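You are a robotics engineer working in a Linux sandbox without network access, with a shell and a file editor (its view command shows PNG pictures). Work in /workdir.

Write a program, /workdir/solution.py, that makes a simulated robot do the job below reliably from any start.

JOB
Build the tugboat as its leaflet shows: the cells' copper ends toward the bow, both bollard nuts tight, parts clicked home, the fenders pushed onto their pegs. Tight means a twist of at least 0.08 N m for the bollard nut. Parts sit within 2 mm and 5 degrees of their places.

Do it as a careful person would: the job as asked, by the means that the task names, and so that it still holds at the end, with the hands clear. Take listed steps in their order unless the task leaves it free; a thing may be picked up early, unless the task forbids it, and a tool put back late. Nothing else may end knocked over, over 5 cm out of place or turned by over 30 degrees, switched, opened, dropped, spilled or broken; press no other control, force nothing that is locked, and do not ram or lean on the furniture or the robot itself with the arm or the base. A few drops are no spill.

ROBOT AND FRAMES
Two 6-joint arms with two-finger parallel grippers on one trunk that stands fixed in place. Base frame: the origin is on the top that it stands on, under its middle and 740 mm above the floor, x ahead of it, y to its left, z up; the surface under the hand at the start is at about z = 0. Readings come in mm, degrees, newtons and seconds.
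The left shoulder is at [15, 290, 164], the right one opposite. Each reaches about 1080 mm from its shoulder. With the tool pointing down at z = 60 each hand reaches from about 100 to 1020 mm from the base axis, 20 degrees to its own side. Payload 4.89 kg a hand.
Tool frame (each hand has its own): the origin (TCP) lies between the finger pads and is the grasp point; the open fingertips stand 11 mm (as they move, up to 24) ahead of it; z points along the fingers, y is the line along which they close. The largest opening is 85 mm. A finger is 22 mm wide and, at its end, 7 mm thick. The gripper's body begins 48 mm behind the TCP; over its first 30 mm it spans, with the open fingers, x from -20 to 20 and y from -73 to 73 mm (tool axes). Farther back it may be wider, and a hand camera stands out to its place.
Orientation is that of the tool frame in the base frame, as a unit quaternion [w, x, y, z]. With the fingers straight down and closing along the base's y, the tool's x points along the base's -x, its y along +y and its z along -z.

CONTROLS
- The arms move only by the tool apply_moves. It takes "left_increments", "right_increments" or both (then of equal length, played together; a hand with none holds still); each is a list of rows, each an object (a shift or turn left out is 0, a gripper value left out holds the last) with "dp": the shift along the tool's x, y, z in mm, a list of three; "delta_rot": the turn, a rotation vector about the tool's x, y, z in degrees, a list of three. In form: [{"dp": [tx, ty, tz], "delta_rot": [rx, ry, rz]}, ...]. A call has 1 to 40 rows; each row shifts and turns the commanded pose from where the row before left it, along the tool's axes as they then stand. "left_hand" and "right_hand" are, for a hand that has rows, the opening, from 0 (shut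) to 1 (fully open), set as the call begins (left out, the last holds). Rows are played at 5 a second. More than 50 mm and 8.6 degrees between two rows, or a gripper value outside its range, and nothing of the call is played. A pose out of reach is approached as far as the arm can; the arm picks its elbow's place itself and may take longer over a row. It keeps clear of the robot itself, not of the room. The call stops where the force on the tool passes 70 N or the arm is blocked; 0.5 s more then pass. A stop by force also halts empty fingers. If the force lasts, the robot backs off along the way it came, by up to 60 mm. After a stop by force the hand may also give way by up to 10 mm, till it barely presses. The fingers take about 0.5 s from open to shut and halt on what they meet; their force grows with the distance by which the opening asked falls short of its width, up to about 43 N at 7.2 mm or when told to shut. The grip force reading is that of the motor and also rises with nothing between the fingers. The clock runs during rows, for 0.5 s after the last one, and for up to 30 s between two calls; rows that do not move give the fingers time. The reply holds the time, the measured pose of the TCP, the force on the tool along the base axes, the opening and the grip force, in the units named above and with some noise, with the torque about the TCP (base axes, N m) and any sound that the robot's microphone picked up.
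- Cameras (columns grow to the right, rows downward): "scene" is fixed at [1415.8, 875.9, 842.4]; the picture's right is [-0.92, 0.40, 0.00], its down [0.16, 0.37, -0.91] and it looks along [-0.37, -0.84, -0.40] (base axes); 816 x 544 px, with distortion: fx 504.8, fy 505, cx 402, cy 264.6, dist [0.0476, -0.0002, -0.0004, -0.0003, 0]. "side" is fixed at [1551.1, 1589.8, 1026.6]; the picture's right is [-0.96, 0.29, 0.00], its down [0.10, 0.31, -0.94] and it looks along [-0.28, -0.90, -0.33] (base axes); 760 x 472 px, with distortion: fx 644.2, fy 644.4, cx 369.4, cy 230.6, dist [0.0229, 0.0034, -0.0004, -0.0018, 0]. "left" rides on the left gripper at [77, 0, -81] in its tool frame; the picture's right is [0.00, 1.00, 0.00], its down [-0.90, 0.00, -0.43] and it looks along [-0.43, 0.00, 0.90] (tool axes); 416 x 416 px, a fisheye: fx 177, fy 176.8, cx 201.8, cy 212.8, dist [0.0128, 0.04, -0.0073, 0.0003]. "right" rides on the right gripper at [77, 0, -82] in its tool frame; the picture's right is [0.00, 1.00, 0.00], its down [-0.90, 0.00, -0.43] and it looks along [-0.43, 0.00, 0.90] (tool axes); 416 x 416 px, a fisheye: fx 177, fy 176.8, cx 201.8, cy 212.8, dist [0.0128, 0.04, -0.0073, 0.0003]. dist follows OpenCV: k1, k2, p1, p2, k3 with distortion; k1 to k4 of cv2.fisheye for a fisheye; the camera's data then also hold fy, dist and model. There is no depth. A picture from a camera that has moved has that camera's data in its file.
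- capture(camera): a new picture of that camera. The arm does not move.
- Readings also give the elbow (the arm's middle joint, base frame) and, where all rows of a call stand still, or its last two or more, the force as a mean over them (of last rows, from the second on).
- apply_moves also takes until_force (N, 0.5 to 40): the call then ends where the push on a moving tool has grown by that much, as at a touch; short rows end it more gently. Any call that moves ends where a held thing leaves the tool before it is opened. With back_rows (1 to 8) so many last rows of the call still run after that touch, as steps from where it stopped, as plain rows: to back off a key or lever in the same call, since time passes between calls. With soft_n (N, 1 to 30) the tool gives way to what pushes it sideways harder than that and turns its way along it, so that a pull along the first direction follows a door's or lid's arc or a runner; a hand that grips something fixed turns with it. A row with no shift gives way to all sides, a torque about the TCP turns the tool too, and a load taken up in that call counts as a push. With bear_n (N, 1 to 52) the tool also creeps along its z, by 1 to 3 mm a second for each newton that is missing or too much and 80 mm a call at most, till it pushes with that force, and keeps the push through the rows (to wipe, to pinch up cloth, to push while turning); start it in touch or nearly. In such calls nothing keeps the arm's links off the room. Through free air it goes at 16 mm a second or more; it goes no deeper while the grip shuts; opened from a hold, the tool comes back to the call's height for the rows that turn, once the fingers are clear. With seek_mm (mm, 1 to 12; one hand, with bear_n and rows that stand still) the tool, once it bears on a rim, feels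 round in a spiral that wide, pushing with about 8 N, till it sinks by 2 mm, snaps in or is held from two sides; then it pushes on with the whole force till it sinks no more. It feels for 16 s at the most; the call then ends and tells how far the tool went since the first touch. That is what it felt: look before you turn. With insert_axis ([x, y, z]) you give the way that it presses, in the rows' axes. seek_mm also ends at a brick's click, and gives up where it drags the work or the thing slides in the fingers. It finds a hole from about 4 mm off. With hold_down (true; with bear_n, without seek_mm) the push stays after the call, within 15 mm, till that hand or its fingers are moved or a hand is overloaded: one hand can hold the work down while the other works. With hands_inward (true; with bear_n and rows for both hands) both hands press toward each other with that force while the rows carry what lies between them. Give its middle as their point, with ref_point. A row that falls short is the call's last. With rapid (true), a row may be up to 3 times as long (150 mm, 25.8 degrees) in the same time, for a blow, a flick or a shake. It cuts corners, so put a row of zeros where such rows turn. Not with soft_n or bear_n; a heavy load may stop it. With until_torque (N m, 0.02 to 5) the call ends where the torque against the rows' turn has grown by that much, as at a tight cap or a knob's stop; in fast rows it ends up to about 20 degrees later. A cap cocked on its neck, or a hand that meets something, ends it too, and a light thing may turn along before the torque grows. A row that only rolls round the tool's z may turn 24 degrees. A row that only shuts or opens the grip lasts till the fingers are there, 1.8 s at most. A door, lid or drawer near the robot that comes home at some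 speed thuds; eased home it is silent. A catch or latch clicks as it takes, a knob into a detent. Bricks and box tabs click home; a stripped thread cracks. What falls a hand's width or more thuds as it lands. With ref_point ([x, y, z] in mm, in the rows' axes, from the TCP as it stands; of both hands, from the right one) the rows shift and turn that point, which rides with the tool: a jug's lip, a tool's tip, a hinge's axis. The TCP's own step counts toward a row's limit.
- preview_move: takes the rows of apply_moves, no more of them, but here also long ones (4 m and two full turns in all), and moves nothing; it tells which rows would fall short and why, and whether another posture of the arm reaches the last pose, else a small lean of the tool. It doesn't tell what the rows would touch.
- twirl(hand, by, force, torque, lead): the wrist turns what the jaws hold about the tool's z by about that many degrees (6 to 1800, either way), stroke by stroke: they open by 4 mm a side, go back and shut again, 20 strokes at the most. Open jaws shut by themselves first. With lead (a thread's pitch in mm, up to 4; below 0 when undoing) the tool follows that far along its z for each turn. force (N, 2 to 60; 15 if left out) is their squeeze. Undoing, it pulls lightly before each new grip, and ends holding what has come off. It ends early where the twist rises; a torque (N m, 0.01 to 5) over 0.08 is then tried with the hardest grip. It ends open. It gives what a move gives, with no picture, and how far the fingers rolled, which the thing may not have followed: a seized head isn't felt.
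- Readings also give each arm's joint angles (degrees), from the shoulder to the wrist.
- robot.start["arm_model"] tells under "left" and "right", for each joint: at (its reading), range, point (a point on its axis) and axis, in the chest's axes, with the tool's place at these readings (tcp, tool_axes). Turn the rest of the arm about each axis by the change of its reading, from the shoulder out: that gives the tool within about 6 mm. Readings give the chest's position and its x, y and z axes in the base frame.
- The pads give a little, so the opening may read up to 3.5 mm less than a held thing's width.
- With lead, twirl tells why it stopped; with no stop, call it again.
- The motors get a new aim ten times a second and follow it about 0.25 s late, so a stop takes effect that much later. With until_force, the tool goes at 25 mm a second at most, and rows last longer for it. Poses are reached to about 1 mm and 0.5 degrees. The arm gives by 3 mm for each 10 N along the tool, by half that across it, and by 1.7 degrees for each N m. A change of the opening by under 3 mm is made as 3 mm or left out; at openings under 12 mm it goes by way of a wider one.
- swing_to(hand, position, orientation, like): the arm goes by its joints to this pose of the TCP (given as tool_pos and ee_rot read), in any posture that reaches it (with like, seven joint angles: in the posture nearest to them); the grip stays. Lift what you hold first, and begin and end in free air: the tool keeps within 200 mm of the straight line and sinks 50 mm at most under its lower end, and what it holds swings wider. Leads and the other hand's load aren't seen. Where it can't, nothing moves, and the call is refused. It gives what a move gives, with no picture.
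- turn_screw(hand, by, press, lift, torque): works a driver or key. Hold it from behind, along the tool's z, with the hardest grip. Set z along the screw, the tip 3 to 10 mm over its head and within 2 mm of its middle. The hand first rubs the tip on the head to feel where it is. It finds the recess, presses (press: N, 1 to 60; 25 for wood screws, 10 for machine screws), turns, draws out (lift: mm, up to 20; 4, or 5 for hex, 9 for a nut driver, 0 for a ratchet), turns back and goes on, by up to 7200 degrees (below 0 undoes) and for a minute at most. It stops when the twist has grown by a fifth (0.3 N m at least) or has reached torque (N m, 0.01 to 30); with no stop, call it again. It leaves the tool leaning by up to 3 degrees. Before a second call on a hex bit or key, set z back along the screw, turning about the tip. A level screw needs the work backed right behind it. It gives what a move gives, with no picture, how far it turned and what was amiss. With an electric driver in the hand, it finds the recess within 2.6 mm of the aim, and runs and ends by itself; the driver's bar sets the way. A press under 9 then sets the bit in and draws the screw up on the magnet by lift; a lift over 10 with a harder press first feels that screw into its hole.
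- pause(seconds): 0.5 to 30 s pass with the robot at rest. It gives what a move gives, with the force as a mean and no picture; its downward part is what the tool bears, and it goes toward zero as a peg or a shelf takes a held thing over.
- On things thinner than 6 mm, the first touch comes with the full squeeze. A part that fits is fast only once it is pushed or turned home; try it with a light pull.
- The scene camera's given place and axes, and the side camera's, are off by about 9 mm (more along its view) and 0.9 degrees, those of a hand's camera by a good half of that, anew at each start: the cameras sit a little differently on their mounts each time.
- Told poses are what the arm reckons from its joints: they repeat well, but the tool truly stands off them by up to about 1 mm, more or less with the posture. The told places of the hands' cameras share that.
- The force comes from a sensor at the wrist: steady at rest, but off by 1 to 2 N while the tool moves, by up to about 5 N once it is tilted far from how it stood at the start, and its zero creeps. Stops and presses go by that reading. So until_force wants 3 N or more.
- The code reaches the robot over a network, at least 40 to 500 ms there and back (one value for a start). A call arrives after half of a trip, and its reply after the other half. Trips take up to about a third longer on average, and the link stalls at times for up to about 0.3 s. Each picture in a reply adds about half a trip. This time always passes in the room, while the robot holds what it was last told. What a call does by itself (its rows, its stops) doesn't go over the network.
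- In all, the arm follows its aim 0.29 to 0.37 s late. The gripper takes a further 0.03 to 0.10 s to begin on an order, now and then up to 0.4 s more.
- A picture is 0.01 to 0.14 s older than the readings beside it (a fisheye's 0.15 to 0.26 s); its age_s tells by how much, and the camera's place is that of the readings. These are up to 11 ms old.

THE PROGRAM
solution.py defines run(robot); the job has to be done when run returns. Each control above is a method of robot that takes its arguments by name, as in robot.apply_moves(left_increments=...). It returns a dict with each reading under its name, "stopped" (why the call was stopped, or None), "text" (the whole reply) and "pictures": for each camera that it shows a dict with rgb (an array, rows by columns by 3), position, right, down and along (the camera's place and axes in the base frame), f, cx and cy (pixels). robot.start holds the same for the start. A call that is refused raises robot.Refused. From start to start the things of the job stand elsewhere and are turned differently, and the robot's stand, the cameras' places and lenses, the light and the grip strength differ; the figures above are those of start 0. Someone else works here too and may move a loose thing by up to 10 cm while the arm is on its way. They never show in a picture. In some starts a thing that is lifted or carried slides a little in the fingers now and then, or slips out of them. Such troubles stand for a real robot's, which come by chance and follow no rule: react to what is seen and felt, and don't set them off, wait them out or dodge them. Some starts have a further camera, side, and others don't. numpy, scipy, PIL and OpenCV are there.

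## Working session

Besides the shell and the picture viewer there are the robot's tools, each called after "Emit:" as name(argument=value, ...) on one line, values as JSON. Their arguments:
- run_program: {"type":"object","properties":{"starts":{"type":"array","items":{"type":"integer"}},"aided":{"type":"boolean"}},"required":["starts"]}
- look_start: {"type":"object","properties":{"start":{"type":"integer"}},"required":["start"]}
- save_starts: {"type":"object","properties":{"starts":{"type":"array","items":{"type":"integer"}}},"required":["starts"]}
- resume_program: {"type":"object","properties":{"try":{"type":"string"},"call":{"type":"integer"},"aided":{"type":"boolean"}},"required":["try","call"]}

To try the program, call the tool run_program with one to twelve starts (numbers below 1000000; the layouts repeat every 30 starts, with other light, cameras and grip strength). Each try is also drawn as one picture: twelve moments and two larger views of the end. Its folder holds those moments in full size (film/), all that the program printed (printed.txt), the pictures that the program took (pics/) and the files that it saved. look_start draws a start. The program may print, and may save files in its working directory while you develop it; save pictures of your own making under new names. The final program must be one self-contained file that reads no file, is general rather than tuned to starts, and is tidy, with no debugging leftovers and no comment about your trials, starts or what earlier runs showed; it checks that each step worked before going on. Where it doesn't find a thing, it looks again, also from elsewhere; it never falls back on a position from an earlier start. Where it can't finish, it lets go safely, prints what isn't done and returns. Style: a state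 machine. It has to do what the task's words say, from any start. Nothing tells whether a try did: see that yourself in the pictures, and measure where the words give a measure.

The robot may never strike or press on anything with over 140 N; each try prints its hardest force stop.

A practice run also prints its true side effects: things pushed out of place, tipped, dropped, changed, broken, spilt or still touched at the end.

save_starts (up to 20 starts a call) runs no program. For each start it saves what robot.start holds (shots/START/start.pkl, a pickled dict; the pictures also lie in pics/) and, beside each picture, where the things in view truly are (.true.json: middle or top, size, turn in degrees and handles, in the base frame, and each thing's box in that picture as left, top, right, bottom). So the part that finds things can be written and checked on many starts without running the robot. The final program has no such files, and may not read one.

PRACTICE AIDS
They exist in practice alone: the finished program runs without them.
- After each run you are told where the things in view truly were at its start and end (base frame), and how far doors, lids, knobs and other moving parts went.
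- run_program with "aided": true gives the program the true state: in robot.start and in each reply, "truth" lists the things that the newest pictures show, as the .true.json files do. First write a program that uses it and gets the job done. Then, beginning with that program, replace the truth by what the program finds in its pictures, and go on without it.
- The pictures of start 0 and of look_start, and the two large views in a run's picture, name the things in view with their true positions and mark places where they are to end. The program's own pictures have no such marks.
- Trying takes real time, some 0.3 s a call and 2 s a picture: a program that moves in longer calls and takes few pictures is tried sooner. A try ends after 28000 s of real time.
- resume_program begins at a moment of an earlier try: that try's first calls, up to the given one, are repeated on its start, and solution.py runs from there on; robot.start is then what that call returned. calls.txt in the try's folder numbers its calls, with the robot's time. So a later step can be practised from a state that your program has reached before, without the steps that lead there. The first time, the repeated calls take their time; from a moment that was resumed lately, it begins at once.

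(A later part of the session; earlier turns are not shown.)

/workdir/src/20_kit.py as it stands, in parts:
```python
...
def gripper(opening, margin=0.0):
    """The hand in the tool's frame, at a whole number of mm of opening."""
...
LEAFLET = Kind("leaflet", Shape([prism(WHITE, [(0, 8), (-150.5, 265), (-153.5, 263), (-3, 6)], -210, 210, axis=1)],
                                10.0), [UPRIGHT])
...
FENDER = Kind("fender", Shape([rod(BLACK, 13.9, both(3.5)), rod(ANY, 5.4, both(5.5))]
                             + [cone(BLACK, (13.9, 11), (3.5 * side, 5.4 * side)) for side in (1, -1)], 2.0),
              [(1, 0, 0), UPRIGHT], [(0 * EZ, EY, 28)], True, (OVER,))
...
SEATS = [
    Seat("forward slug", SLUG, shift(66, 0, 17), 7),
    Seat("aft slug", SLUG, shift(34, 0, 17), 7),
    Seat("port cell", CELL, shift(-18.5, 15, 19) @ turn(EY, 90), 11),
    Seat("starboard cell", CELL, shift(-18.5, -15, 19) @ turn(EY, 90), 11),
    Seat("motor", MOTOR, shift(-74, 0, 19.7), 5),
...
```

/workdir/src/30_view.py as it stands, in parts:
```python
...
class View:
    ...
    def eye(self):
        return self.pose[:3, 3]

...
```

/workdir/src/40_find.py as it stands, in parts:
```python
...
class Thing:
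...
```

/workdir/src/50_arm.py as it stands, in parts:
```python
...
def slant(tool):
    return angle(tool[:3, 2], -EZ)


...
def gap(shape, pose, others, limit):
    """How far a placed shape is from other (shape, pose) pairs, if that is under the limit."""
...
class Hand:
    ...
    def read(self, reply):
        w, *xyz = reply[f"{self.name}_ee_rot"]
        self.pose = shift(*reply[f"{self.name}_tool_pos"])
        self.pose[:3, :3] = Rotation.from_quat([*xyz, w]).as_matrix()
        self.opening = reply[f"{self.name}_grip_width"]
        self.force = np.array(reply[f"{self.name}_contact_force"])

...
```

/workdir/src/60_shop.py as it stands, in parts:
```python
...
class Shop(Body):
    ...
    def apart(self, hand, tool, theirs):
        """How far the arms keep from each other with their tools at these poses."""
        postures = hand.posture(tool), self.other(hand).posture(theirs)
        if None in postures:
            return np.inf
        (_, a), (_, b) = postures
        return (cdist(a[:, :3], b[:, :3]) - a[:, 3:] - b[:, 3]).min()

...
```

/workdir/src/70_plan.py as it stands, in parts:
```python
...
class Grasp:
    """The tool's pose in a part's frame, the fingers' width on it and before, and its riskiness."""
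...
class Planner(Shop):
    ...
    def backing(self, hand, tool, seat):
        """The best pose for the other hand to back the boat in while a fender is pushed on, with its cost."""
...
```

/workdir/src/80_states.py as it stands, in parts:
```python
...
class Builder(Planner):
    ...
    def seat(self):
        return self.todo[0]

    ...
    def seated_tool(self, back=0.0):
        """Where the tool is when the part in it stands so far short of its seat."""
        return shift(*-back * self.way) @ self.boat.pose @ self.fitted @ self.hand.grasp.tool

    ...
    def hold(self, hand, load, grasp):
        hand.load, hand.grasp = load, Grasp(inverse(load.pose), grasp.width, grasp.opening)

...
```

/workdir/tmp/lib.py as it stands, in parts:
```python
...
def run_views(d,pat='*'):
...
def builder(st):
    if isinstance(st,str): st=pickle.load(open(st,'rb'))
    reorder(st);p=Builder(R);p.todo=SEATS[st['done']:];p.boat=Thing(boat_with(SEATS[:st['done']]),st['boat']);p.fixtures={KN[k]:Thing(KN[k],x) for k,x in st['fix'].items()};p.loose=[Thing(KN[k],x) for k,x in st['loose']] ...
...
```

```bash
cd /workdir && cat tmp/show.py tmp/full.py; for s in 40 42 48 50 52 53; do echo "#### $s"; awk '/^== 15 /,0' runs/025_start$s/trace.txt | grep -E "^    grip 0|^  pick>|^  align>|^    feel4.0 . err|^    feel3.5|TROUBLE" | cut -c1-150 | head -24; done
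```

```text
# usage: show.py run span kindname idx...   crops about the nearest truth of that kind (or the believed part), with and without overlay
exec(open('tmp/lib.py').read())
KN={k.name:k for k in [k for g in ALIKE for k in g]+[WORKMAT,BENCHTOP,LEAFLET]}
d,span,kn=sys.argv[1],float(sys.argv[2]),sys.argv[3];ims=[]
for i in sys.argv[4:]:
    v=run_views(d,f'{int(i):03d}*')[0];st=v.state;items=[];reorder(st)
    aim=carry(v.tool,(20,0,50))
    c=[Thing(KN[k],p) for k,p in st['loose'] if kn in k]
    if st['load']: c=[Thing(KN[st['load'][0]],v.tool@st['load'][1])]
    if 'check' in v.name: s=SEATS[st['done']];c=[Thing(s.kind,st['boat']@s.pose)]
    t=min(c,key=lambda t:np.linalg.norm(t.middle-aim))
    tr=[x for x in v.truth or [] if kn in x['name']]
    x=min(tr,key=lambda x:np.linalg.norm(x['centre']-t.middle)) if tr else {}
    print(v.name,{k:x[k] for k in x if k in('centre','yaw','tilt','size')})
    n=int(os.environ.get('N',170));g=float(os.environ.get('G',0.7))
    ims.append(np.vstack([crop(v,t.middle,span,n,[t.placed] if j else [],g,text=None if j else v.name) for j in range(int(os.environ.get('R',1)))]))
sheet(ims,min(len(ims),int(os.environ.get('C',8))),'tmp/a.png')
exec(open('tmp/lib.py').read())
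d=sys.argv[1];ims=[]
for i in sys.argv[2:]:
    v=run_views(d,f'{int(i):03d}*')[0];st=v.state;reorder(st)
    print(v.name,'boat',st['boat'][:2,3],round(heading(st['boat'][:2,0]),1),'tool',v.tool[:3,3],[(t['centre'],t['yaw']) for t in v.truth or [] if 'deck' in t['name']])
    im=overlay(v,[(boat_with(SEATS[:st['done']]).shape,st['boat'])] if os.environ.get('O') else [],1);cv2.putText(im,v.name,(2,12),0,0.42,(255,255,0),1,cv2.LINE_AA);ims.append(im)
sheet(ims,min(len(ims),int(os.environ.get('C',4))),'tmp/a.png')
#### 40
    grip 0 -> w22.8 at [ 403.2 -265.6   46.6] F[-0.3 -0.5  2.3]
  pick>route v220 cpu14 r tilt 8 yaw -1 load [-6.5  0.  20.7] ry [ 0. 98.  0.]
  align>lay_down v222 cpu0 r tilt 8 yaw 179 load [-6.1 -0.  17.2] slip 0.47/0.16 [ 0.   0.  -3.4] [ -0.  -11.8   0. ] boat [465.4  -4.9] 89.4 dtrue [-
    feel3.5 r at [ 558.3 -129.5   45.1] F[-0.2  0.2  2.4] w22.5 row 6 (right hand): TOUCH 
    grip 0 -> w22.5 at [ 569.9 -123.5   39.5] F[ 1.8 -0.3  1.2]
  pick>route v226 cpu12 l tilt 7 yaw -149 load [-6.9  0.  17.5] ry [ 0. 97.  0.]
  align>insert v228 cpu2 l tilt 8 yaw 180 load [-6.9 -0.  17.5] slip 0.16/0.61 [-0.7 -0.  -0.2] [-0.  -4.1  0. ] boat [465.3  -5.3] 89.5 dtrue [-0.3  
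    feel4.0 l err [ -0.4 -13.8   0.3] F[ 1.8 -0.6  0.2] w26.4 row 3 (left hand): TOUCH 
    grip 0 -> w22.8 at [ 402.2 -205.9   47.4] F[-0.4  0.2  1.8]
  pick>route v235 cpu17 r tilt 8 yaw 0 load [-7.4  0.  21.4] ry [  0. -83.   0.]
  align>lay_down v237 cpu0 r tilt 7 yaw 180 load [-7.6 -0.  17.6] slip 0.38/0.17 [-0.2 -0.  -3.6] [-0. -7. -0.] boat [462.6  -5.2] 89.7 dtrue [-1.  -0
    feel3.5 r at [ 549.8 -126.6   45.4] F[-0.3  0.9  1.9] w22.8 row 6 (right hand): TOUCH 
    grip 0 -> w22.5 at [ 564.8 -127.9   39.2] F[-0.3  0.6  1.3]
  pick>route v241 cpu12 r tilt 7 yaw 180 load [-7.1  0.  17.2] ry [  0. -83.   0.]
  align>insert v243 cpu2 r tilt 7 yaw 180 load [-7.1  0.  17.2] slip 0.01/0.79 [-0.8  0.   0.9] [ 0.  -2.5 -0. ] boat [461.9  -6. ] 89.6 dtrue [ 0.2 -
    feel4.0 r err [ -0.1 -12.5   0.5] F[-0.1  0.7  1.1] w26.1 row 3 (right hand): TOUCH 
    grip 0 -> w22.8 at [ 449.8 -265.7   46.9] F[-0.2 -0.5  1.5]
  pick>route v250 cpu13 r tilt 8 yaw 1 load [-7.5  0.  20.6] ry [  0. -82.   0.]
  align>insert v252 cpu3 r tilt 8 yaw -0 load [-7.5 -0.  20.6] slip 0.10/0.44 [-0.7 -0.   0. ] [-0.   0.2 -0. ] boat [459.4  -5.2] 89.8 dtrue [-0.5  0
    feel4.0 r err [-0.1 14.  -0.5] F[-0.3  0.1  0.8] w26.7 row 3 (right hand): TOUCH 
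    grip 0 -> w22.8 at [ 451.3 -205.8   47.6] F[0.1 0.8 2.6]
  pick>route v259 cpu15 r tilt 7 yaw 1 load [-6.3  0.  21.3] ry [ 0. 98.  0.]
  align>insert v261 cpu3 r tilt 8 yaw -1 load [-6.3 -0.  21.3] slip 0.12/0.51 [-0.6 -0.  -0.6] [ 0.  -4.8  0. ] boat [463.3  -5.5] 89.2 dtrue [ 0.4 -0
    feel4.0 r err [ 0.2 13.8 -0.1] F[0.1 0.1 1.6] w26.7 row 3 (right hand): TOUCH 
#### 42
    grip 0 -> w22.8 at [ 403.4 -314.9   47.3] F[-0.2  0.   0.5]
  pick>route v207 cpu11 r tilt 7 yaw -0 load [-6.8  0.  21. ] ry [  0. -83.   0.]
  align>insert v209 cpu3 r tilt 7 yaw -176 load [-6.8  0.  21. ] slip 0.10/0.63 [-0.7 -0.   1.7] [ 0.  -2.6  0. ] boat [460.2 -56.1] 93.6 dtrue [0.3 0
    feel4.0 r err [ -0.3 -13.6   0.4] F[0.4 0.1 0.8] w26.4 row 3 (right hand): TOUCH 
    grip 0 -> w22.4 at [ 402.9 -254.3   47.2] F[-0.5 -0.4  0.3]
  pick>route v216 cpu20 r tilt 8 yaw -0 load [-7.1  0.  21.1] ry [ 119.   -0. -135.]
  align>insert v218 cpu3 r tilt 7 yaw -176 load [-7.1 -0.  21.1] slip 0.22/0.53 [-0.2  0.   2.8] [0.  1.2 0. ] boat [457.3 -56.2] 93.8 dtrue [-1.2  0.
    feel4.0 r err [ -0.2 -14.6   0.6] F[ 0.9 -0.1  0.4] w26.4 row 3 (right hand): TOUCH 
    grip 0 -> w22.8 at [ 470.4 -314.1   47.4] F[0.5 0.5 1.2]
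  pick>route v225 cpu11 r tilt 8 yaw 0 load [ 6.6  0.  21.2] ry [ -0. -97.  -0.]
  align>insert v227 cpu3 r tilt 16 yaw -178 load [ 6.6  0.  21.2] slip 0.02/0.73 [-0.5 -0.   1.9] [ 0.  -4.4 -0. ] boat [454.8 -56.2] 93.6 dtrue [-0.1
    feel4.0 r err [-0.3 13.8 -0. ] F[-1.2  0.1 -0.3] w26.4 row 3 (right hand): TOUCH 
    grip 0 -> w22.8 at [ 471.7 -254.2   46.4] F[0.9 0.4 1. ]
  pick>route v234 cpu13 r tilt 7 yaw -0 load [ 7.5  0.  20. ] ry [ 135.    0. -119.]
  align>insert v236 cpu4 r tilt 7 yaw -177 load [ 7.5  0.  20. ] slip -0.00/0.78 [-0.7  0.   0.4] [0.  1.8 0. ] boat [460.4 -56.2] 93.2 dtrue [-1.   0
    feel4.0 r err [-0.1 13.6  0.1] F[ 0.   0.2 -0.1] w26.4 row 3 (right hand): TOUCH 
#### 48
    grip 0 -> w23.0 at [ 401.5 -365.8   47. ] F[0.5 0.9 2.4]
  pick>route v198 cpu10 r tilt 8 yaw -0 load [-7.1  0.  21.4] ry [ 119.   -0. -135.]
  align>lay_down v200 cpu0 r tilt 7 yaw 178 load [-6.9  0.  18.3] slip 0.36/0.35 [-0.1  0.  -3.1] [0.  9.8 0. ] boat [ 462.3 -107.8] 88.4 dtrue [0.5 0
    feel3.5 r at [546.8  -4.6  45.5] F[ 0.4 -0.4  2.2] w23.0 row 6 (right hand): TOUCH 
    grip 0 -> w22.7 at [554.5   5.8  39.1] F[-0.5  0.   0.5]
  pick>route v204 cpu12 l tilt 7 yaw -120 load [-7.   0.  17.1] ry [ 119.   -0. -135.]
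  align>insert v206 cpu2 l tilt 7 yaw 179 load [-7.  -0.  17.1] slip 0.21/0.48 [-0.2  0.  -1.7] [-0.   8.1 -0. ] boat [ 463.  -107.1] 88.9 dtrue [ 0.1
    feel4.0 l err [  0.1 -12.    0. ] F[0.4 0.3 0. ] w26.3 row 4 (left hand): TOUCH 
    grip 0 -> w23.0 at [ 401.2 -306.3   47.1] F[ 0.7 -0.3  2.1]
  pick>route v213 cpu12 r tilt 8 yaw 1 load [-6.9  0.  21. ] ry [135.   0. 119.]
  align>insert v215 cpu3 r tilt 3 yaw 180 load [-6.8  0.  18.6] slip 0.13/0.53 [-0.1  0.  -3. ] [-0.   7.3  0. ] boat [ 457.6 -107.4] 89.5 dtrue [-0. 
    feel4.0 r err [ -0.1 -16.4  -0.1] F[0.3 0.3 0.4] w23.0 row 3 (right hand): TOUCH 
  insert TROUBLE Trouble('the aft starboard fender does not go in') t2263 v217
    feel3.5 r at [ 551.  -230.2   44.5] F[-0.2  1.6  1.1] w22.7 row 6 (right hand): TOUCH 
    grip 0 -> w22.7 at [ 564.6 -223.8   39. ] F[ 0.5  0.4 -0.1]
  pick>route v220 cpu13 r tilt 8 yaw -150 load [-7.4  0.  17.1] ry [ 118.   -0. -136.]
  align>insert v222 cpu3 r tilt 17 yaw -180 load [-7.4 -0.  17.1] slip 0.06/0.59 [-0.1  0.   0.4] [-0.   3.2  0. ] boat [ 452.  -104.3] 92.3 dtrue [0.
    feel4.0 r err [  0.1 -13.3   0.3] F[-0.3  1.8 -0.2] w26.3 row 3 (right hand): TOUCH 
    grip 0 -> w22.7 at [ 468.1 -306.8   45.7] F[-0.2  0.4  0.2]
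  pick>route v229 cpu10 r tilt 6 yaw 1 load [ 7.2  0.  19.3] ry [ -0. -97.  -0.]
  align>insert v231 cpu3 r tilt 16 yaw -180 load [ 7.2 -0.  19.3] slip 0.05/0.72 [-1.3  0.   0.7] [-0.  -0.3  0. ] boat [ 449.  -104.4] 91.8 dtrue [ 1
    feel4.0 r err [-0.1 15.8 -1. ] F[-0.1  0.2  0.9] w26.3 row 2 (right hand): TOUCH 
    grip 0 -> w22.3 at [ 466.3 -366.3   46.2] F[-0.4  0.3  1.2]
  pick>route v238 cpu7 r tilt 5 yaw 2 load [ 7.   0.  19.4] ry [ -0. -98.  -0.]
#### 50
    grip 0 -> w24.5 at [ 402.4 -265.4   46.7] F[ 0.   1.1 -0.5]
  pick>route v208 cpu19 r tilt 8 yaw 0 load [-6.5  0.  20.4] ry [  0. -83.   0.]
  align>insert v210 cpu3 r tilt 8 yaw 177 load [-6.5  0.  20.4] slip 0.01/0.75 [0.1 0.  0.2] [-0.  -2.2  0. ] boat [456.9  -1.6] 87.1 dtrue [-0.7  0.5
    feel4.0 r err [ -0.3 -13.8   0.1] F[ 0.   1.6 -1.7] w26.9 row 3 (right hand): TOUCH 
    grip 0 -> w24.1 at [ 450.1 -205.6   47.6] F[-0.1  1.   0.3]
  pick>route v217 cpu23 r tilt 8 yaw 0 load [-6.8  0.  21.2] ry [  0. -83.   0.]
  align>insert v219 cpu3 r tilt 16 yaw 179 load [-6.8 -0.  21.2] slip 0.11/0.54 [-0.4  0.   0.2] [-0.  -5.8  0. ] boat [451.8  -1.1] 87.1 dtrue [-0.1 
    feel4.0 r err [  0.4 -14.9   0.4] F[-0.1  1.8 -1.4] w24.1 row 3 (right hand): TOUCH 
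    grip 0 -> w23.5 at [ 421.8 -205.1   47.1] F[-0.5  1.1 -0.3]
  pick>route v226 cpu19 r tilt 8 yaw 1 load [ 7.1  0.  20.7] ry [ -0. -98.  -0.]
  align TROUBLE Slipped('the fender slipped out of the fingers') t1921 v228
  pick>clear_part v235 cpu86 
  pick>clear_part v238 cpu93 
  pick>clear_part v241 cpu82 
  pick>clear_part v244 cpu85 
  pick>clear_part v247 cpu83 
  pick>clear_part v250 cpu87 
  pick>clear_part v253 cpu86 
  pick>clear_part v256 cpu105 
  pick>clear_part v259 cpu85 
  pick>clear_part v262 cpu93 
  pick>clear_part v265 cpu99 
  pick>clear_part v268 cpu98 
  pick>clear_part v271 cpu105 
#### 52
    grip 0 -> w24.0 at [ 400.9 -365.3   47.6] F[-0.1 -0.8  0.9]
  pick>route v240 cpu9 r tilt 8 yaw 0 load [-7.5  0.  21.3] ry [  0. -83.   0.]
  align>insert v242 cpu2 r tilt 8 yaw 180 load [-7.5 -0.  21.3] slip 0.21/0.50 [-0.1  0.   2.4] [-0.   0.5  0. ] boat [ 461.5 -107.9] 89.4 dtrue [-1.2
    feel4.0 r err [ -0.  -14.1   0.5] F[-0.3 -1.  -0.3] w26.4 row 3 (right hand): TOUCH 
  insert TROUBLE Slipped('the fender slipped out of the fingers') t2066 v244
  check TROUBLE Strayed('the boat is not where it was') t2087 v244
  check TROUBLE Strayed('the boat is not where it was') t2110 v249
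  check TROUBLE Strayed('the boat is not where it was') t2134 v254
  check TROUBLE Strayed('the boat is not where it was') t2156 v259
  check TROUBLE Strayed('the boat is not where it was') t2179 v264
  check TROUBLE Strayed('the boat is not where it was') t2200 v269
  check TROUBLE Strayed('the boat is not where it was') t2221 v274
  check TROUBLE Strayed('the boat is not where it was') t2242 v279
  check TROUBLE Strayed('the boat is not where it was') t2264 v284
  check TROUBLE Strayed('the boat is not where it was') t2286 v289
  check TROUBLE Strayed('the boat is not where it was') t2308 v294
  check TROUBLE Strayed('the boat is not where it was') t2330 v299
  check TROUBLE Strayed('the boat is not where it was') t2351 v304
  check TROUBLE Strayed('the boat is not where it was') t2373 v309
  check TROUBLE Strayed('the boat is not where it was') t2395 v314
  check TROUBLE Strayed('the boat is not where it was') t2416 v319
#### 53
    grip 0 -> w23.2 at [ 401.9 -315.5   47.4] F[-1.2  0.1  1.5]
  pick>route v237 cpu10 r tilt 7 yaw -0 load [-7.7  0.  21. ] ry [ 0. 97.  0.]
  align>lay_down v239 cpu0 r tilt 7 yaw 180 load [-7.4  0.  16.6] slip 0.42/0.17 [ 0.  0. -4.] [  0.  -13.1  -0. ] boat [466.5 -59.5] 89.7 dtrue [-0.3
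    feel3.5 r at [550.   50.8  46.2] F[-1.2 -0.2  0.8] w22.8 row 6 (right hand): TOUCH 
    grip 0 -> w22.4 at [551.7  62.7  38.5] F[-2.1  0.8  1.3]
  pick>route v243 cpu11 l tilt 7 yaw -90 load [-7.5  0.  16.5] ry [ 0. 97.  0.]
  align>insert v245 cpu2 l tilt 7 yaw 180 load [-7.5 -0.  16.5] slip 0.12/0.60 [-0.1 -0.  -1.3] [-0.  -8.8 -0. ] boat [466.3 -59.8] 89.8 dtrue [-0.3 -
    feel4.0 l err [ -0.  -13.    0.1] F[-1.6  1.4  0.6] w26.4 row 3 (left hand): TOUCH 
    grip 0 -> w22.8 at [ 402.7 -255.4   47.7] F[-1.6  0.   0.9]
  pick>route v252 cpu14 r tilt 7 yaw 0 load [-6.7  0.  21. ] ry [ 119.   -0. -135.]
  align>insert v254 cpu3 r tilt 8 yaw 180 load [-6.7 -0.  21. ] slip 0.28/0.34 [ 0.  -0.  -2.8] [0.  6.4 0. ] boat [463.1 -58. ] 89.9 dtrue [-0.   0.5
    feel4.0 r err [  0.3 -15.2   0.1] F[-0.5 -2.   1. ] w22.8 row 3 (right hand): TOUCH 
    grip 0 -> w23.2 at [ 450.4 -315.6   47.2] F[-1.9 -0.2  1.4]
  pick>route v261 cpu9 r tilt 7 yaw 0 load [-7.2  0.  20.5] ry [ 0. 98.  0.]
  align>insert v263 cpu3 r tilt 8 yaw 0 load [-7.2 -0.  20.5] slip 0.04/0.63 [-0.3  0.  -0.1] [ 0.  -6.2 -0. ] boat [460.2 -58.2] 90.3 dtrue [-0.4 -0.
    feel4.0 r err [ 0.3 13.3  0. ] F[-1.4 -1.2  1. ] w26.8 row 3 (right hand): TOUCH 
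    grip 0 -> w23.2 at [ 468.8 -255.5   45.7] F[-1.9 -1.   2.1]
  pick>route v270 cpu13 r tilt 8 yaw 0 load [ 6.3  0.  19.4] ry [ 136.    0. -118.]
  align>insert v272 cpu3 r tilt 8 yaw 179 load [ 6.3  0.  19.4] slip 0.12/0.35 [ 0.3  0.  -1.9] [-0.   0.1 -0. ] boat [465.3 -57.5] 89.5 dtrue [-0.7  
    feel4.0 r err [ 0.7 13.6 -1.1] F[-2.  -0.3  0.9] w22.8 row 3 (right hand): TOUCH 
  insert TROUBLE Trouble('the aft port fender does not go in') t2456 v274
    feel3.5 r at [ 517.6 -223.    41.3] F[-1.3 -0.1  2. ] w22.8 row 6 (right hand): TOUCH 
    grip 0 -> w22.4 at [ 516.4 -222.7   39.3] F[-2.5  0.   1.4]
  pick>route v277 cpu12 r tilt 8 yaw 30 load [-6.9  0.  17.3] ry [ 119.   -0. -135.]
```

```bash
cd /workdir && export OMP_NUM_THREADS=1 OPENBLAS_NUM_THREADS=1 && R=2 N=200 G=0.55 python tmp/show.py 025_start40 60 fender 219 220 221 222 228 229 252 253; ls runs/025_start40 | sed -n '/v219/,/v230/p'
```

```text
v219_r_examine {'centre': [412.0, -266.0, 27.0], 'size': [28.0, 28.0, 11.0], 'yaw': 90.0, 'tilt': 90}
v220_r_pick {'centre': [412.0, -266.0, 27.0], 'size': [28.0, 28.0, 11.0], 'yaw': 90.0, 'tilt': 90}
v221_r_pick {'centre': [412.0, -265.0, 27.0], 'size': [28.0, 28.0, 11.0], 'yaw': 88.0, 'tilt': 90}
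v222_r_align {'centre': [540.0, 10.0, 80.0], 'size': [28.0, 28.0, 11.0], 'yaw': -90.0, 'tilt': 87}
v228_l_align {'centre': [540.0, 9.0, 81.0], 'size': [28.0, 28.0, 11.0], 'yaw': 90.0, 'tilt': 90}
v229_l_align {'centre': [540.0, 8.0, 35.0], 'size': [28.0, 28.0, 11.0], 'yaw': 90.0, 'tilt': 90}
v252_r_align {'centre': [384.0, 9.0, 80.0], 'size': [28.0, 28.0, 11.0], 'yaw': 89.0, 'tilt': 90}
v253_r_align {'centre': [385.0, 10.0, 36.0], 'size': [28.0, 28.0, 11.0], 'yaw': 89.0, 'tilt': 90}
v219_r_examine.pkl
v220_r_pick.pkl
v221_r_pick.pkl
v222_r_align.pkl
v223_r_examine.pkl
v224_r_examine.pkl
v225_r_examine.pkl
v226_l_pick.pkl
v227_l_pick.pkl
v228_l_align.pkl
v229_l_align.pkl
v230_l_check.pkl
```

View /workdir/tmp/a.png

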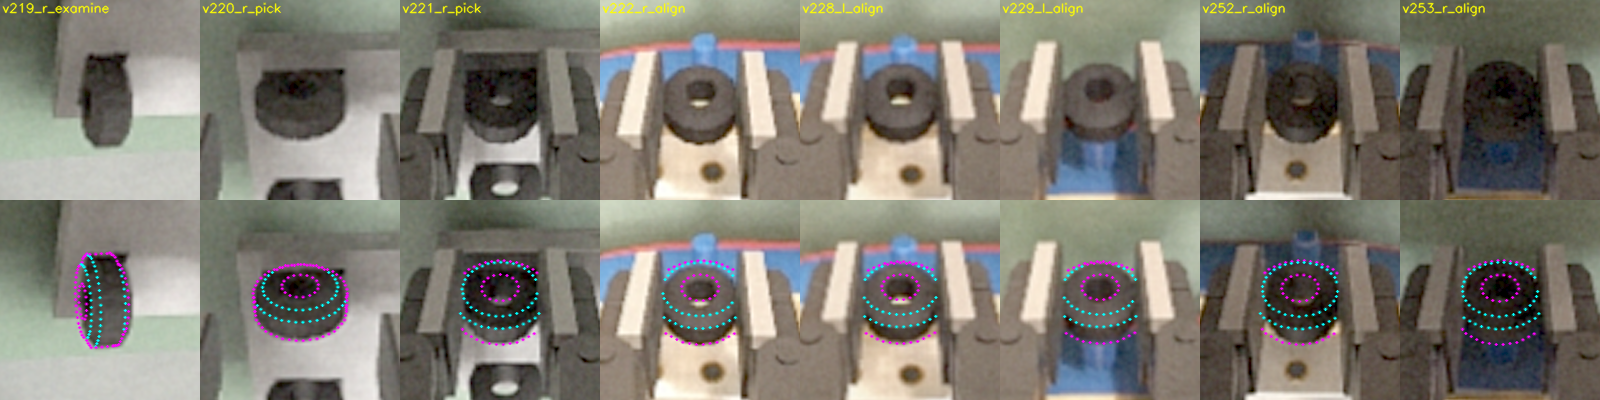

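```bash
cd /workdir && awk '/^== 15 /,0' runs/025_start52/trace.txt | cut -c1-330 | head -24; grep -n "" runs/025_start52/calls.txt | sed -n '925,945p' | cut -c1-260; R=2 N=200 G=0.55 python tmp/show.py 025_start52 60 fender 240 241 242 243
```

```text
== 15 forward starboard fender call 911 t2002
  examine>pick v237 cpu2 fender [ 411.4 -365.2   27.6] up [-1.0, -0.01, 0.01] dtrue [ 0.6 -0.8 -0.6] tilt 90
    feel6 r at [ 400.9 -365.4   47.5] F[-0.1 -0.8  0.5] w40.1  
    grip 0 -> w24.0 at [ 400.9 -365.3   47.6] F[-0.1 -0.8  0.9]
  pick>route v240 cpu9 r tilt 8 yaw 0 load [-7.5  0.  21.3] ry [  0. -83.   0.]
  align>insert v242 cpu2 r tilt 8 yaw 180 load [-7.5 -0.  21.3] slip 0.21/0.50 [-0.1  0.   2.4] [-0.   0.5  0. ] boat [ 461.5 -107.9] 89.4 dtrue [-1.2  0.1  2.3]
    feel4.0 r err [ -0.  -14.1   0.5] F[-0.3 -1.  -0.3] w26.4 row 3 (right hand): TOUCH 
    bear30.0 r err [-0.1  4.9  2.8] F[19.  -1.2  1.6] w26.9  
    ease r err [-0.1  0.1  6.1] F[2.  1.2 8.4] w0.0 row 3 (left hand): the force on the tool passed its limit at 70 N (the readings are from after the stop); the commanded pose is now the mea {'heard': 'pop'}
  insert TROUBLE Slipped('the fender slipped out of the fingers') t2066 v244
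    go r at [523.2 -94.8  85.3] F[-0.6 -0.7 -0.2] w0.0 row 5 (right hand): the held thing left the tool; the commanded pose is now the measured one 
  recover>check v244 cpu0 
  check TROUBLE Strayed('the boat is not where it was') t2087 v244
  seek_boat>check v246 cpu8 
  check TROUBLE Strayed('the boat is not where it was') t2110 v249
  seek_boat>check v251 cpu8 
  check TROUBLE Strayed('the boat is not where it was') t2134 v254
  seek_boat>check v256 cpu8 
  check TROUBLE Strayed('the boat is not where it was') t2156 v259
  seek_boat>check v261 cpu8 
  check TROUBLE Strayed('the boat is not where it was') t2179 v264
  seek_boat>check v266 cpu7 
  check TROUBLE Strayed('the boat is not where it was') t2200 v269
  seek_boat>check v271 cpu7 
925:925 2036.6 s apply_moves
926:926 2036.8 s capture
927:927 2038.7 s apply_moves
928:928 2040.4 s apply_moves
929:929 2046.5 s apply_moves
930:930 2046.6 s capture
931:931 2049.2 s apply_moves
932:932 2049.4 s capture
933:933 2055.3 s apply_moves
934:934 2056.4 s apply_moves
935:935 2057.6 s apply_moves
936:936 2058.7 s apply_moves
937:937 2059.8 s apply_moves
938:938 2061.0 s apply_moves
939:939 2062.2 s apply_moves
940:940 2064.4 s apply_moves
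941:941 2066.0 s apply_moves
942:942 2068.2 s apply_moves
943:943 2069.6 s apply_moves
944:944 2071.2 s apply_moves
945:945 2075.0 s apply_moves
v240_r_pick {'centre': [412.0, -366.0, 27.0], 'size': [28.0, 28.0, 11.0], 'yaw': 90.0, 'tilt': 90}
v241_r_pick {'centre': [412.0, -365.0, 27.0], 'size': [28.0, 28.0, 11.0], 'yaw': 90.0, 'tilt': 90}
v242_r_align {'centre': [536.0, -93.0, 80.0], 'size': [28.0, 28.0, 11.0], 'yaw': -91.0, 'tilt': 92}
v243_r_align {'centre': [535.0, -94.0, 34.0], 'size': [28.0, 28.0, 11.0], 'yaw': -91.0, 'tilt': 91}
```

View /workdir/tmp/a.png

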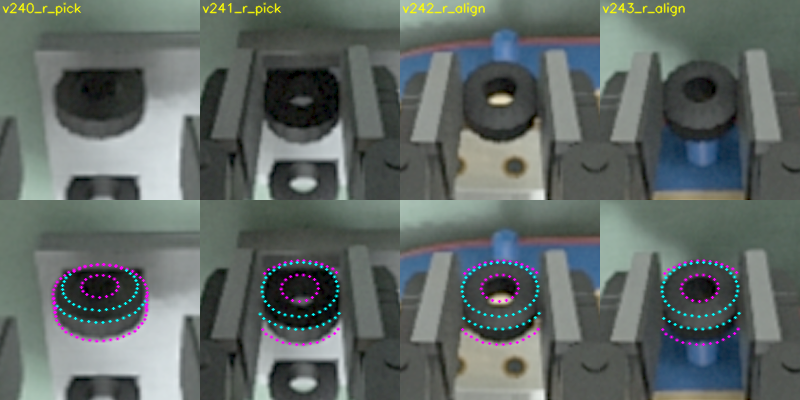

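```bash
cd /workdir && export OMP_NUM_THREADS=1 OPENBLAS_NUM_THREADS=1; ls runs/025_start52 runs/025_start52/film | grep -v "^v[0-9]\|^c[0-9]"; C=4 python tmp/full.py 025_start52 243 244 245 246; python - <<'E'
exec(open('tmp/lib.py').read())
v=run_views('025_start52','243*')[0];p=builder(v.state)
print(p.seat.name,p.boat.pose,p.fixtures[LEAFLET].pose[:3,3])
h=p.right;h.pose=v.tool
p.hand=h;p.hold(h,Thing(FENDER,v.state['load'][1]),Grasp(np.eye(4),28,40))
c,pose=p.backing(h,p.seated_tool(),p.seat)
print(c,pose,slant(pose))
for k,s in enumerate(SEATS[5:15]):
    print(s.name,gap(gripper(0),pose,[(s.kind.shape,p.boat.pose@s.pose)],50))
print(p.apart(h,p.seated_tool(),pose))
w=run_views('025_start52','246*')[0]
for t in w.truth: print(t['name'],t['centre'],t.get('yaw'),t.get('tilt'))
E
```

```text
runs/025_start52:
calls.txt
film
film.png
pics
printed.txt
solution.py
trace.txt

runs/025_start52/film:
00_0s.png
01_61s.png
02_101s.png
03_237s.png
04_373s.png
05_579s.png
06_798s.png
07_1153s.png
08_1423s.png
09_1752s.png
10_2047s.png
11_2454s.png
v243_r_align boat [ 461.63 -107.89] 89.3 tool [546.7 -93.9  56.2] [([462.0, -108.0, 58.0], 89.0)]
v244_r_check boat [ 461.49 -107.95] 89.4 tool [ 558.1 -136.6  122.3] [([446.0, -112.0, 58.0], 93.0)]
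v245_r_check boat [ 461.49 -107.95] 89.4 tool [557.5 -50.5 121.4] [([446.0, -112.0, 58.0], 93.0)]
v246_r_seek_boat boat [ 461.49 -107.95] 89.4 tool [ 501.3 -178.1  300.4] [([446.0, -112.0, 58.0], 93.0)]
forward starboard fender [[   0.01   -1.      0.    461.63]
 [   1.      0.01   -0.   -107.89]
 [   0.      0.      1.      9.19]
 [   0.      0.      0.      1.  ]] [324.55 -10.16   0.  ]
0.8360479999584309 [[ -1.     0.01   0.08 385.86]
 [ -0.02   0.94  -0.34 -84.01]
 [ -0.08  -0.34  -0.94  56.97]
 [  0.     0.     0.     1.  ]] 20.578027001321473
deck 10.82196615231693
bow nut 42.17519594601323
stern nut 50
winch 47.59076409467312
cabin 27.051273584428102
smokestack 31.995967913459197
wheelhouse 19.47435786136612
stack ring 27.353358445263936
roof 10.758287671833472
mast 21.338460751283648
38.78787262747545
ballast slug [442.0, -46.0, 26.0] -103.0 0
ballast slug [446.0, -76.0, 30.0] -141.0 31
tugboat deck [446.0, -112.0, 58.0] 93.0 0
tire fender [460.0, -366.0, 27.0] 90.0 90
tire fender [460.0, -306.0, 27.0] 90.0 90
tire fender [508.0, -93.0, 35.0] -100.0 76
tire fender [412.0, -306.0, 27.0] 90.0 90
boat motor [451.0, -186.0, 29.0] 93.0 0
green cell [432.0, -131.0, 28.0] 94.0 10
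green cell [462.0, -129.0, 29.0] 94.0 10
bollard nut [453.0, -214.0, 63.0] -88.0 0
bollard nut [440.0, -18.0, 63.0] -64.0 0
tugboat cabin [446.0, -100.0, 75.0] 93.0 0
tow winch [450.0, -170.0, 68.0] 94.0 0
wheelhouse [375.0, -38.0, 32.0] -12.0 84
smokestack [447.0, -125.0, 107.0] 57.0 0
```

View /workdir/tmp/a.png

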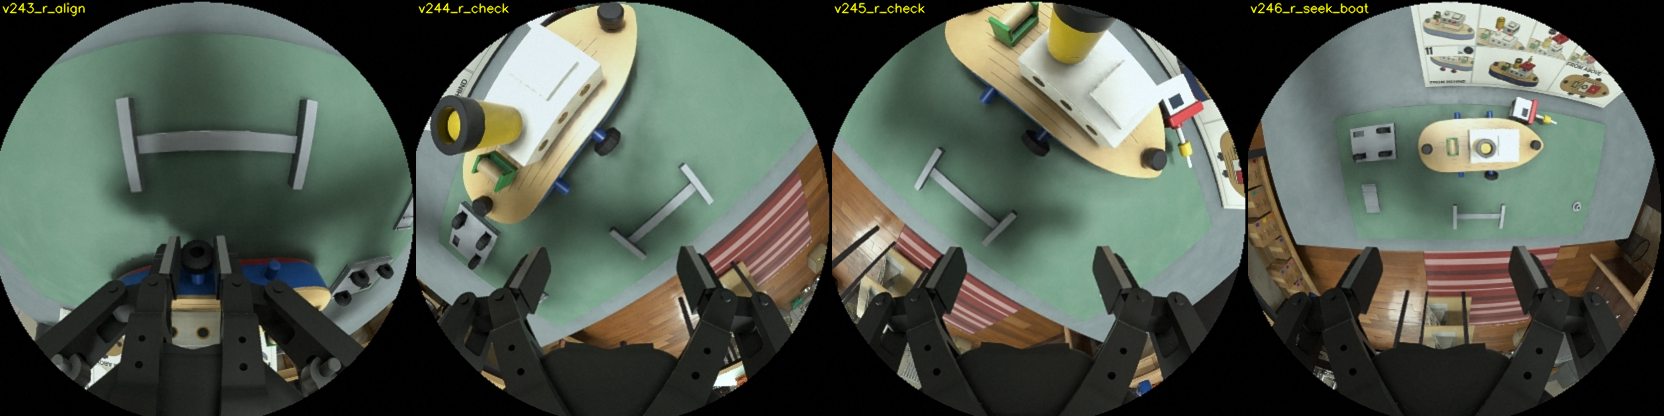

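```bash
cd /workdir && ls runs | tr '\n' ' ' | cut -c1-1500; echo; python - <<'E'
import glob,re
for f in sorted(glob.glob('runs/02[0-5]_start*/trace.txt')):
    cur=''
    for l in open(f):
        if l.startswith('== '): cur=l.split(' call')[0][3:]
        m=re.match(r'  align>(\w+) v(\d+).* slip (-?[\d.]+)/(-?[\d.]+) (\[.*?\]) (\[.*?\]).*?(dtrue \[.*\])?$',l)
        if m:
            d=[float(x) for x in m[7][7:-1].split()] if m[7] else [0,0,0]
            if float(m[3])>0.25 or max(abs(d[0]),abs(d[2]))>1.9: print(f[5:16],cur[:22].ljust(22),m[1],m[2],m[3],m[4],m[5],m[6],m[7])
E
```

```text
003_start0 004_start13 005_start1 005_start15 005_start17 005_start6 005_start7 005_start9 006_start18 006_start5 007_start13 008_start0 008_start15 009_start105 009_start15 009_start45 009_start75 010_start1 010_start11 010_start15 010_start27 010_start6 011_start0 011_start13 011_start5 012_start0 012_start13 012_start5 012_start6 013_start0 013_start11 013_start15 013_start17 013_start21 013_start24 013_start26 013_start7 014_start13 014_start26 014_start5 014_start6 015_start0 015_start13 015_start15 015_start17 015_start21 015_start26 015_start5 015_start6 016_start5 017_start13 018_start13 019_start13 020_start5 021_start0 021_start1 021_start13 021_start21 021_start5 021_start6 021_start7 021_start9 022_start32 022_start33 022_start34 022_start38 022_start41 022_start45 022_start47 022_start49 023_start33 023_start34 024_start33 024_start34 025_start40 025_start42 025_start44 025_start46 025_start48 025_start50 025_start52 025_start53 

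020_start5/ 7 forward starboard fe lay_down 49 0.55 0.06 [-0.  -0.  -5.1] [ 0.  5. -0.] dtrue [-1.7 -0.  -1.9]
021_start0/ 0 forward slug         lay_down 47 0.26 -0.09 [-0.3 -0.   2.9] [-0.   5.9  0. ] dtrue [ 0.9  0.4 -0.4]
021_start0/ 1 aft slug             lay_down 68 0.26 -0.24 [0.3 0.  3.6] [-0.   9.6 -0. ] dtrue [ 0.8 -0.1 -3.5]
021_start1/ 5 deck                 insert 102 0.01 0.93 [-0.2 -0.  -0. ] [-0.   0.3  0. ] dtrue [-2.1 -0.  -0.1]
021_start1/ 15 forward starboard f insert 210 0.04 0.63 [-0.6 -0.   0.2] [ 0.  -0.6  0. ] dtrue [-1.1 -0.4  3. ]
021_start1/ 16 aft starboard fende insert 228 0.26 0.39 [-0.2 -0.  -1.9] [-0.   4.3 -0. ] dtrue [0.  0.3 3.1]
021_start21 1 aft slug             insert 81 0.30 -0.16 [-0.8 -0.  -1.1] [-0.  -1.3 -0. ] dtrue [-0.4 -0.8  0.2]
021_start6/ 8 winch                lay_down 165 0.34 0.25 [-0.1  0.  -1.3] [-0.  11.6 -0. ] dtrue [-0.2 -0.   0.9]
021_start7/ 15 forward starboard f insert 235 0.01 0.73 [-0.4 -0.   0.7] [-0.   0.9  0. ] dtrue [-0.3  0.1  2.2]
021_start9/ 0 forward slug         lay_down 66 0.39 -0.11 [-0.3 -0.   3.6] [0.  5.9 0. ] dtrue [-0.2  0.3 -1.5]
022_start32 0 forward slug         insert 40 0.32 -0.07 [-0.3 -0.  -2. ] [ 0.  -6.1  0. ] dtrue [-1.2  0.4 -0. ]
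022_start32 5 deck                 insert 117 0.02 0.87 [-0.3 -0.  -0. ] [0. 0. 0.] dtrue [2.4 0.5 0.6]
022_start32 11 wheelhouse          lay_down 183 0.34 0.14 [0.2 0.  3.4] [0.  2.4 0. ] dtrue [ 0.4 -0.5  0.1]
022_start32 14 mast                insert 216 0.27 0.23 [-0.1 -0.   4.5] [-0.   4.6  0. ] None
022_start38 12 stack ring          insert 176 0.41 0.17 [-0.3 -0.  -2.6] [-0.  -0.1  0. ] None
022_start45 5 deck                 insert 114 0.01 0.88 [-0.4  0.   0.1] [ 0.   0.1 -0. ] dtrue [ 2.7 -0.4 -0.4]
022_start47 8 winch                lay_down 138 0.36 0.28 [ 0.2  0.  -2.8] [ 0.  13.9  0. ] dtrue [-2.  -0.7  2.9]
022_start47 12 stack ring          insert 185 0.28 0.53 [-0.1 -0.   2.2] [-0.  -5.6  0. ] None
025_start40 15 forward starboard f lay_down 222 0.47 0.16 [ 0.   0.  -3.4] [ -0.  -11.8   0. ] dtrue [-1.4 -0.5  4.4]
025_start40 16 aft starboard fende lay_down 237 0.38 0.17 [-0.2 -0.  -3.6] [-0. -7. -0.] dtrue [-1.  -0.7  4.7]
025_start48 15 forward starboard f lay_down 200 0.36 0.35 [-0.1  0.  -3.1] [0.  9.8 0. ] dtrue [0.5 0.1 3. ]
025_start48 16 aft starboard fende insert 215 0.13 0.53 [-0.1  0.  -3. ] [-0.   7.3  0. ] dtrue [-0.  -0.2  3.3]
025_start50 11 wheelhouse          lay_down 167 0.52 -0.10 [-0.4 -0.   5. ] [-0.   2.8  0. ] dtrue [ 1.   0.4 -1.3]
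025_start52 0 forward slug         insert 45 0.23 -0.03 [-0.3 -0.   3. ] [-0.  -4.8  0. ] dtrue [0.3 0.3 2.2]
025_start52 9 cabin                lay_down 156 0.39 0.14 [ 0.4  0.  10.7] [-0.   1.3  0. ] dtrue [ 0.5 -0.2 -1.8]
025_start52 15 forward starboard f insert 242 0.21 0.50 [-0.1  0.   2.4] [-0.   0.5  0. ] dtrue [-1.2  0.1  2.3]
025_start53 15 forward starboard f lay_down 239 0.42 0.17 [ 0.  0. -4.] [  0.  -13.1  -0. ] dtrue [-0.3  0.6  4.5]
025_start53 16 aft starboard fende insert 254 0.28 0.34 [ 0.  -0.  -2.8] [0.  6.4 0. ] dtrue [-0.   0.5  0.6]
```

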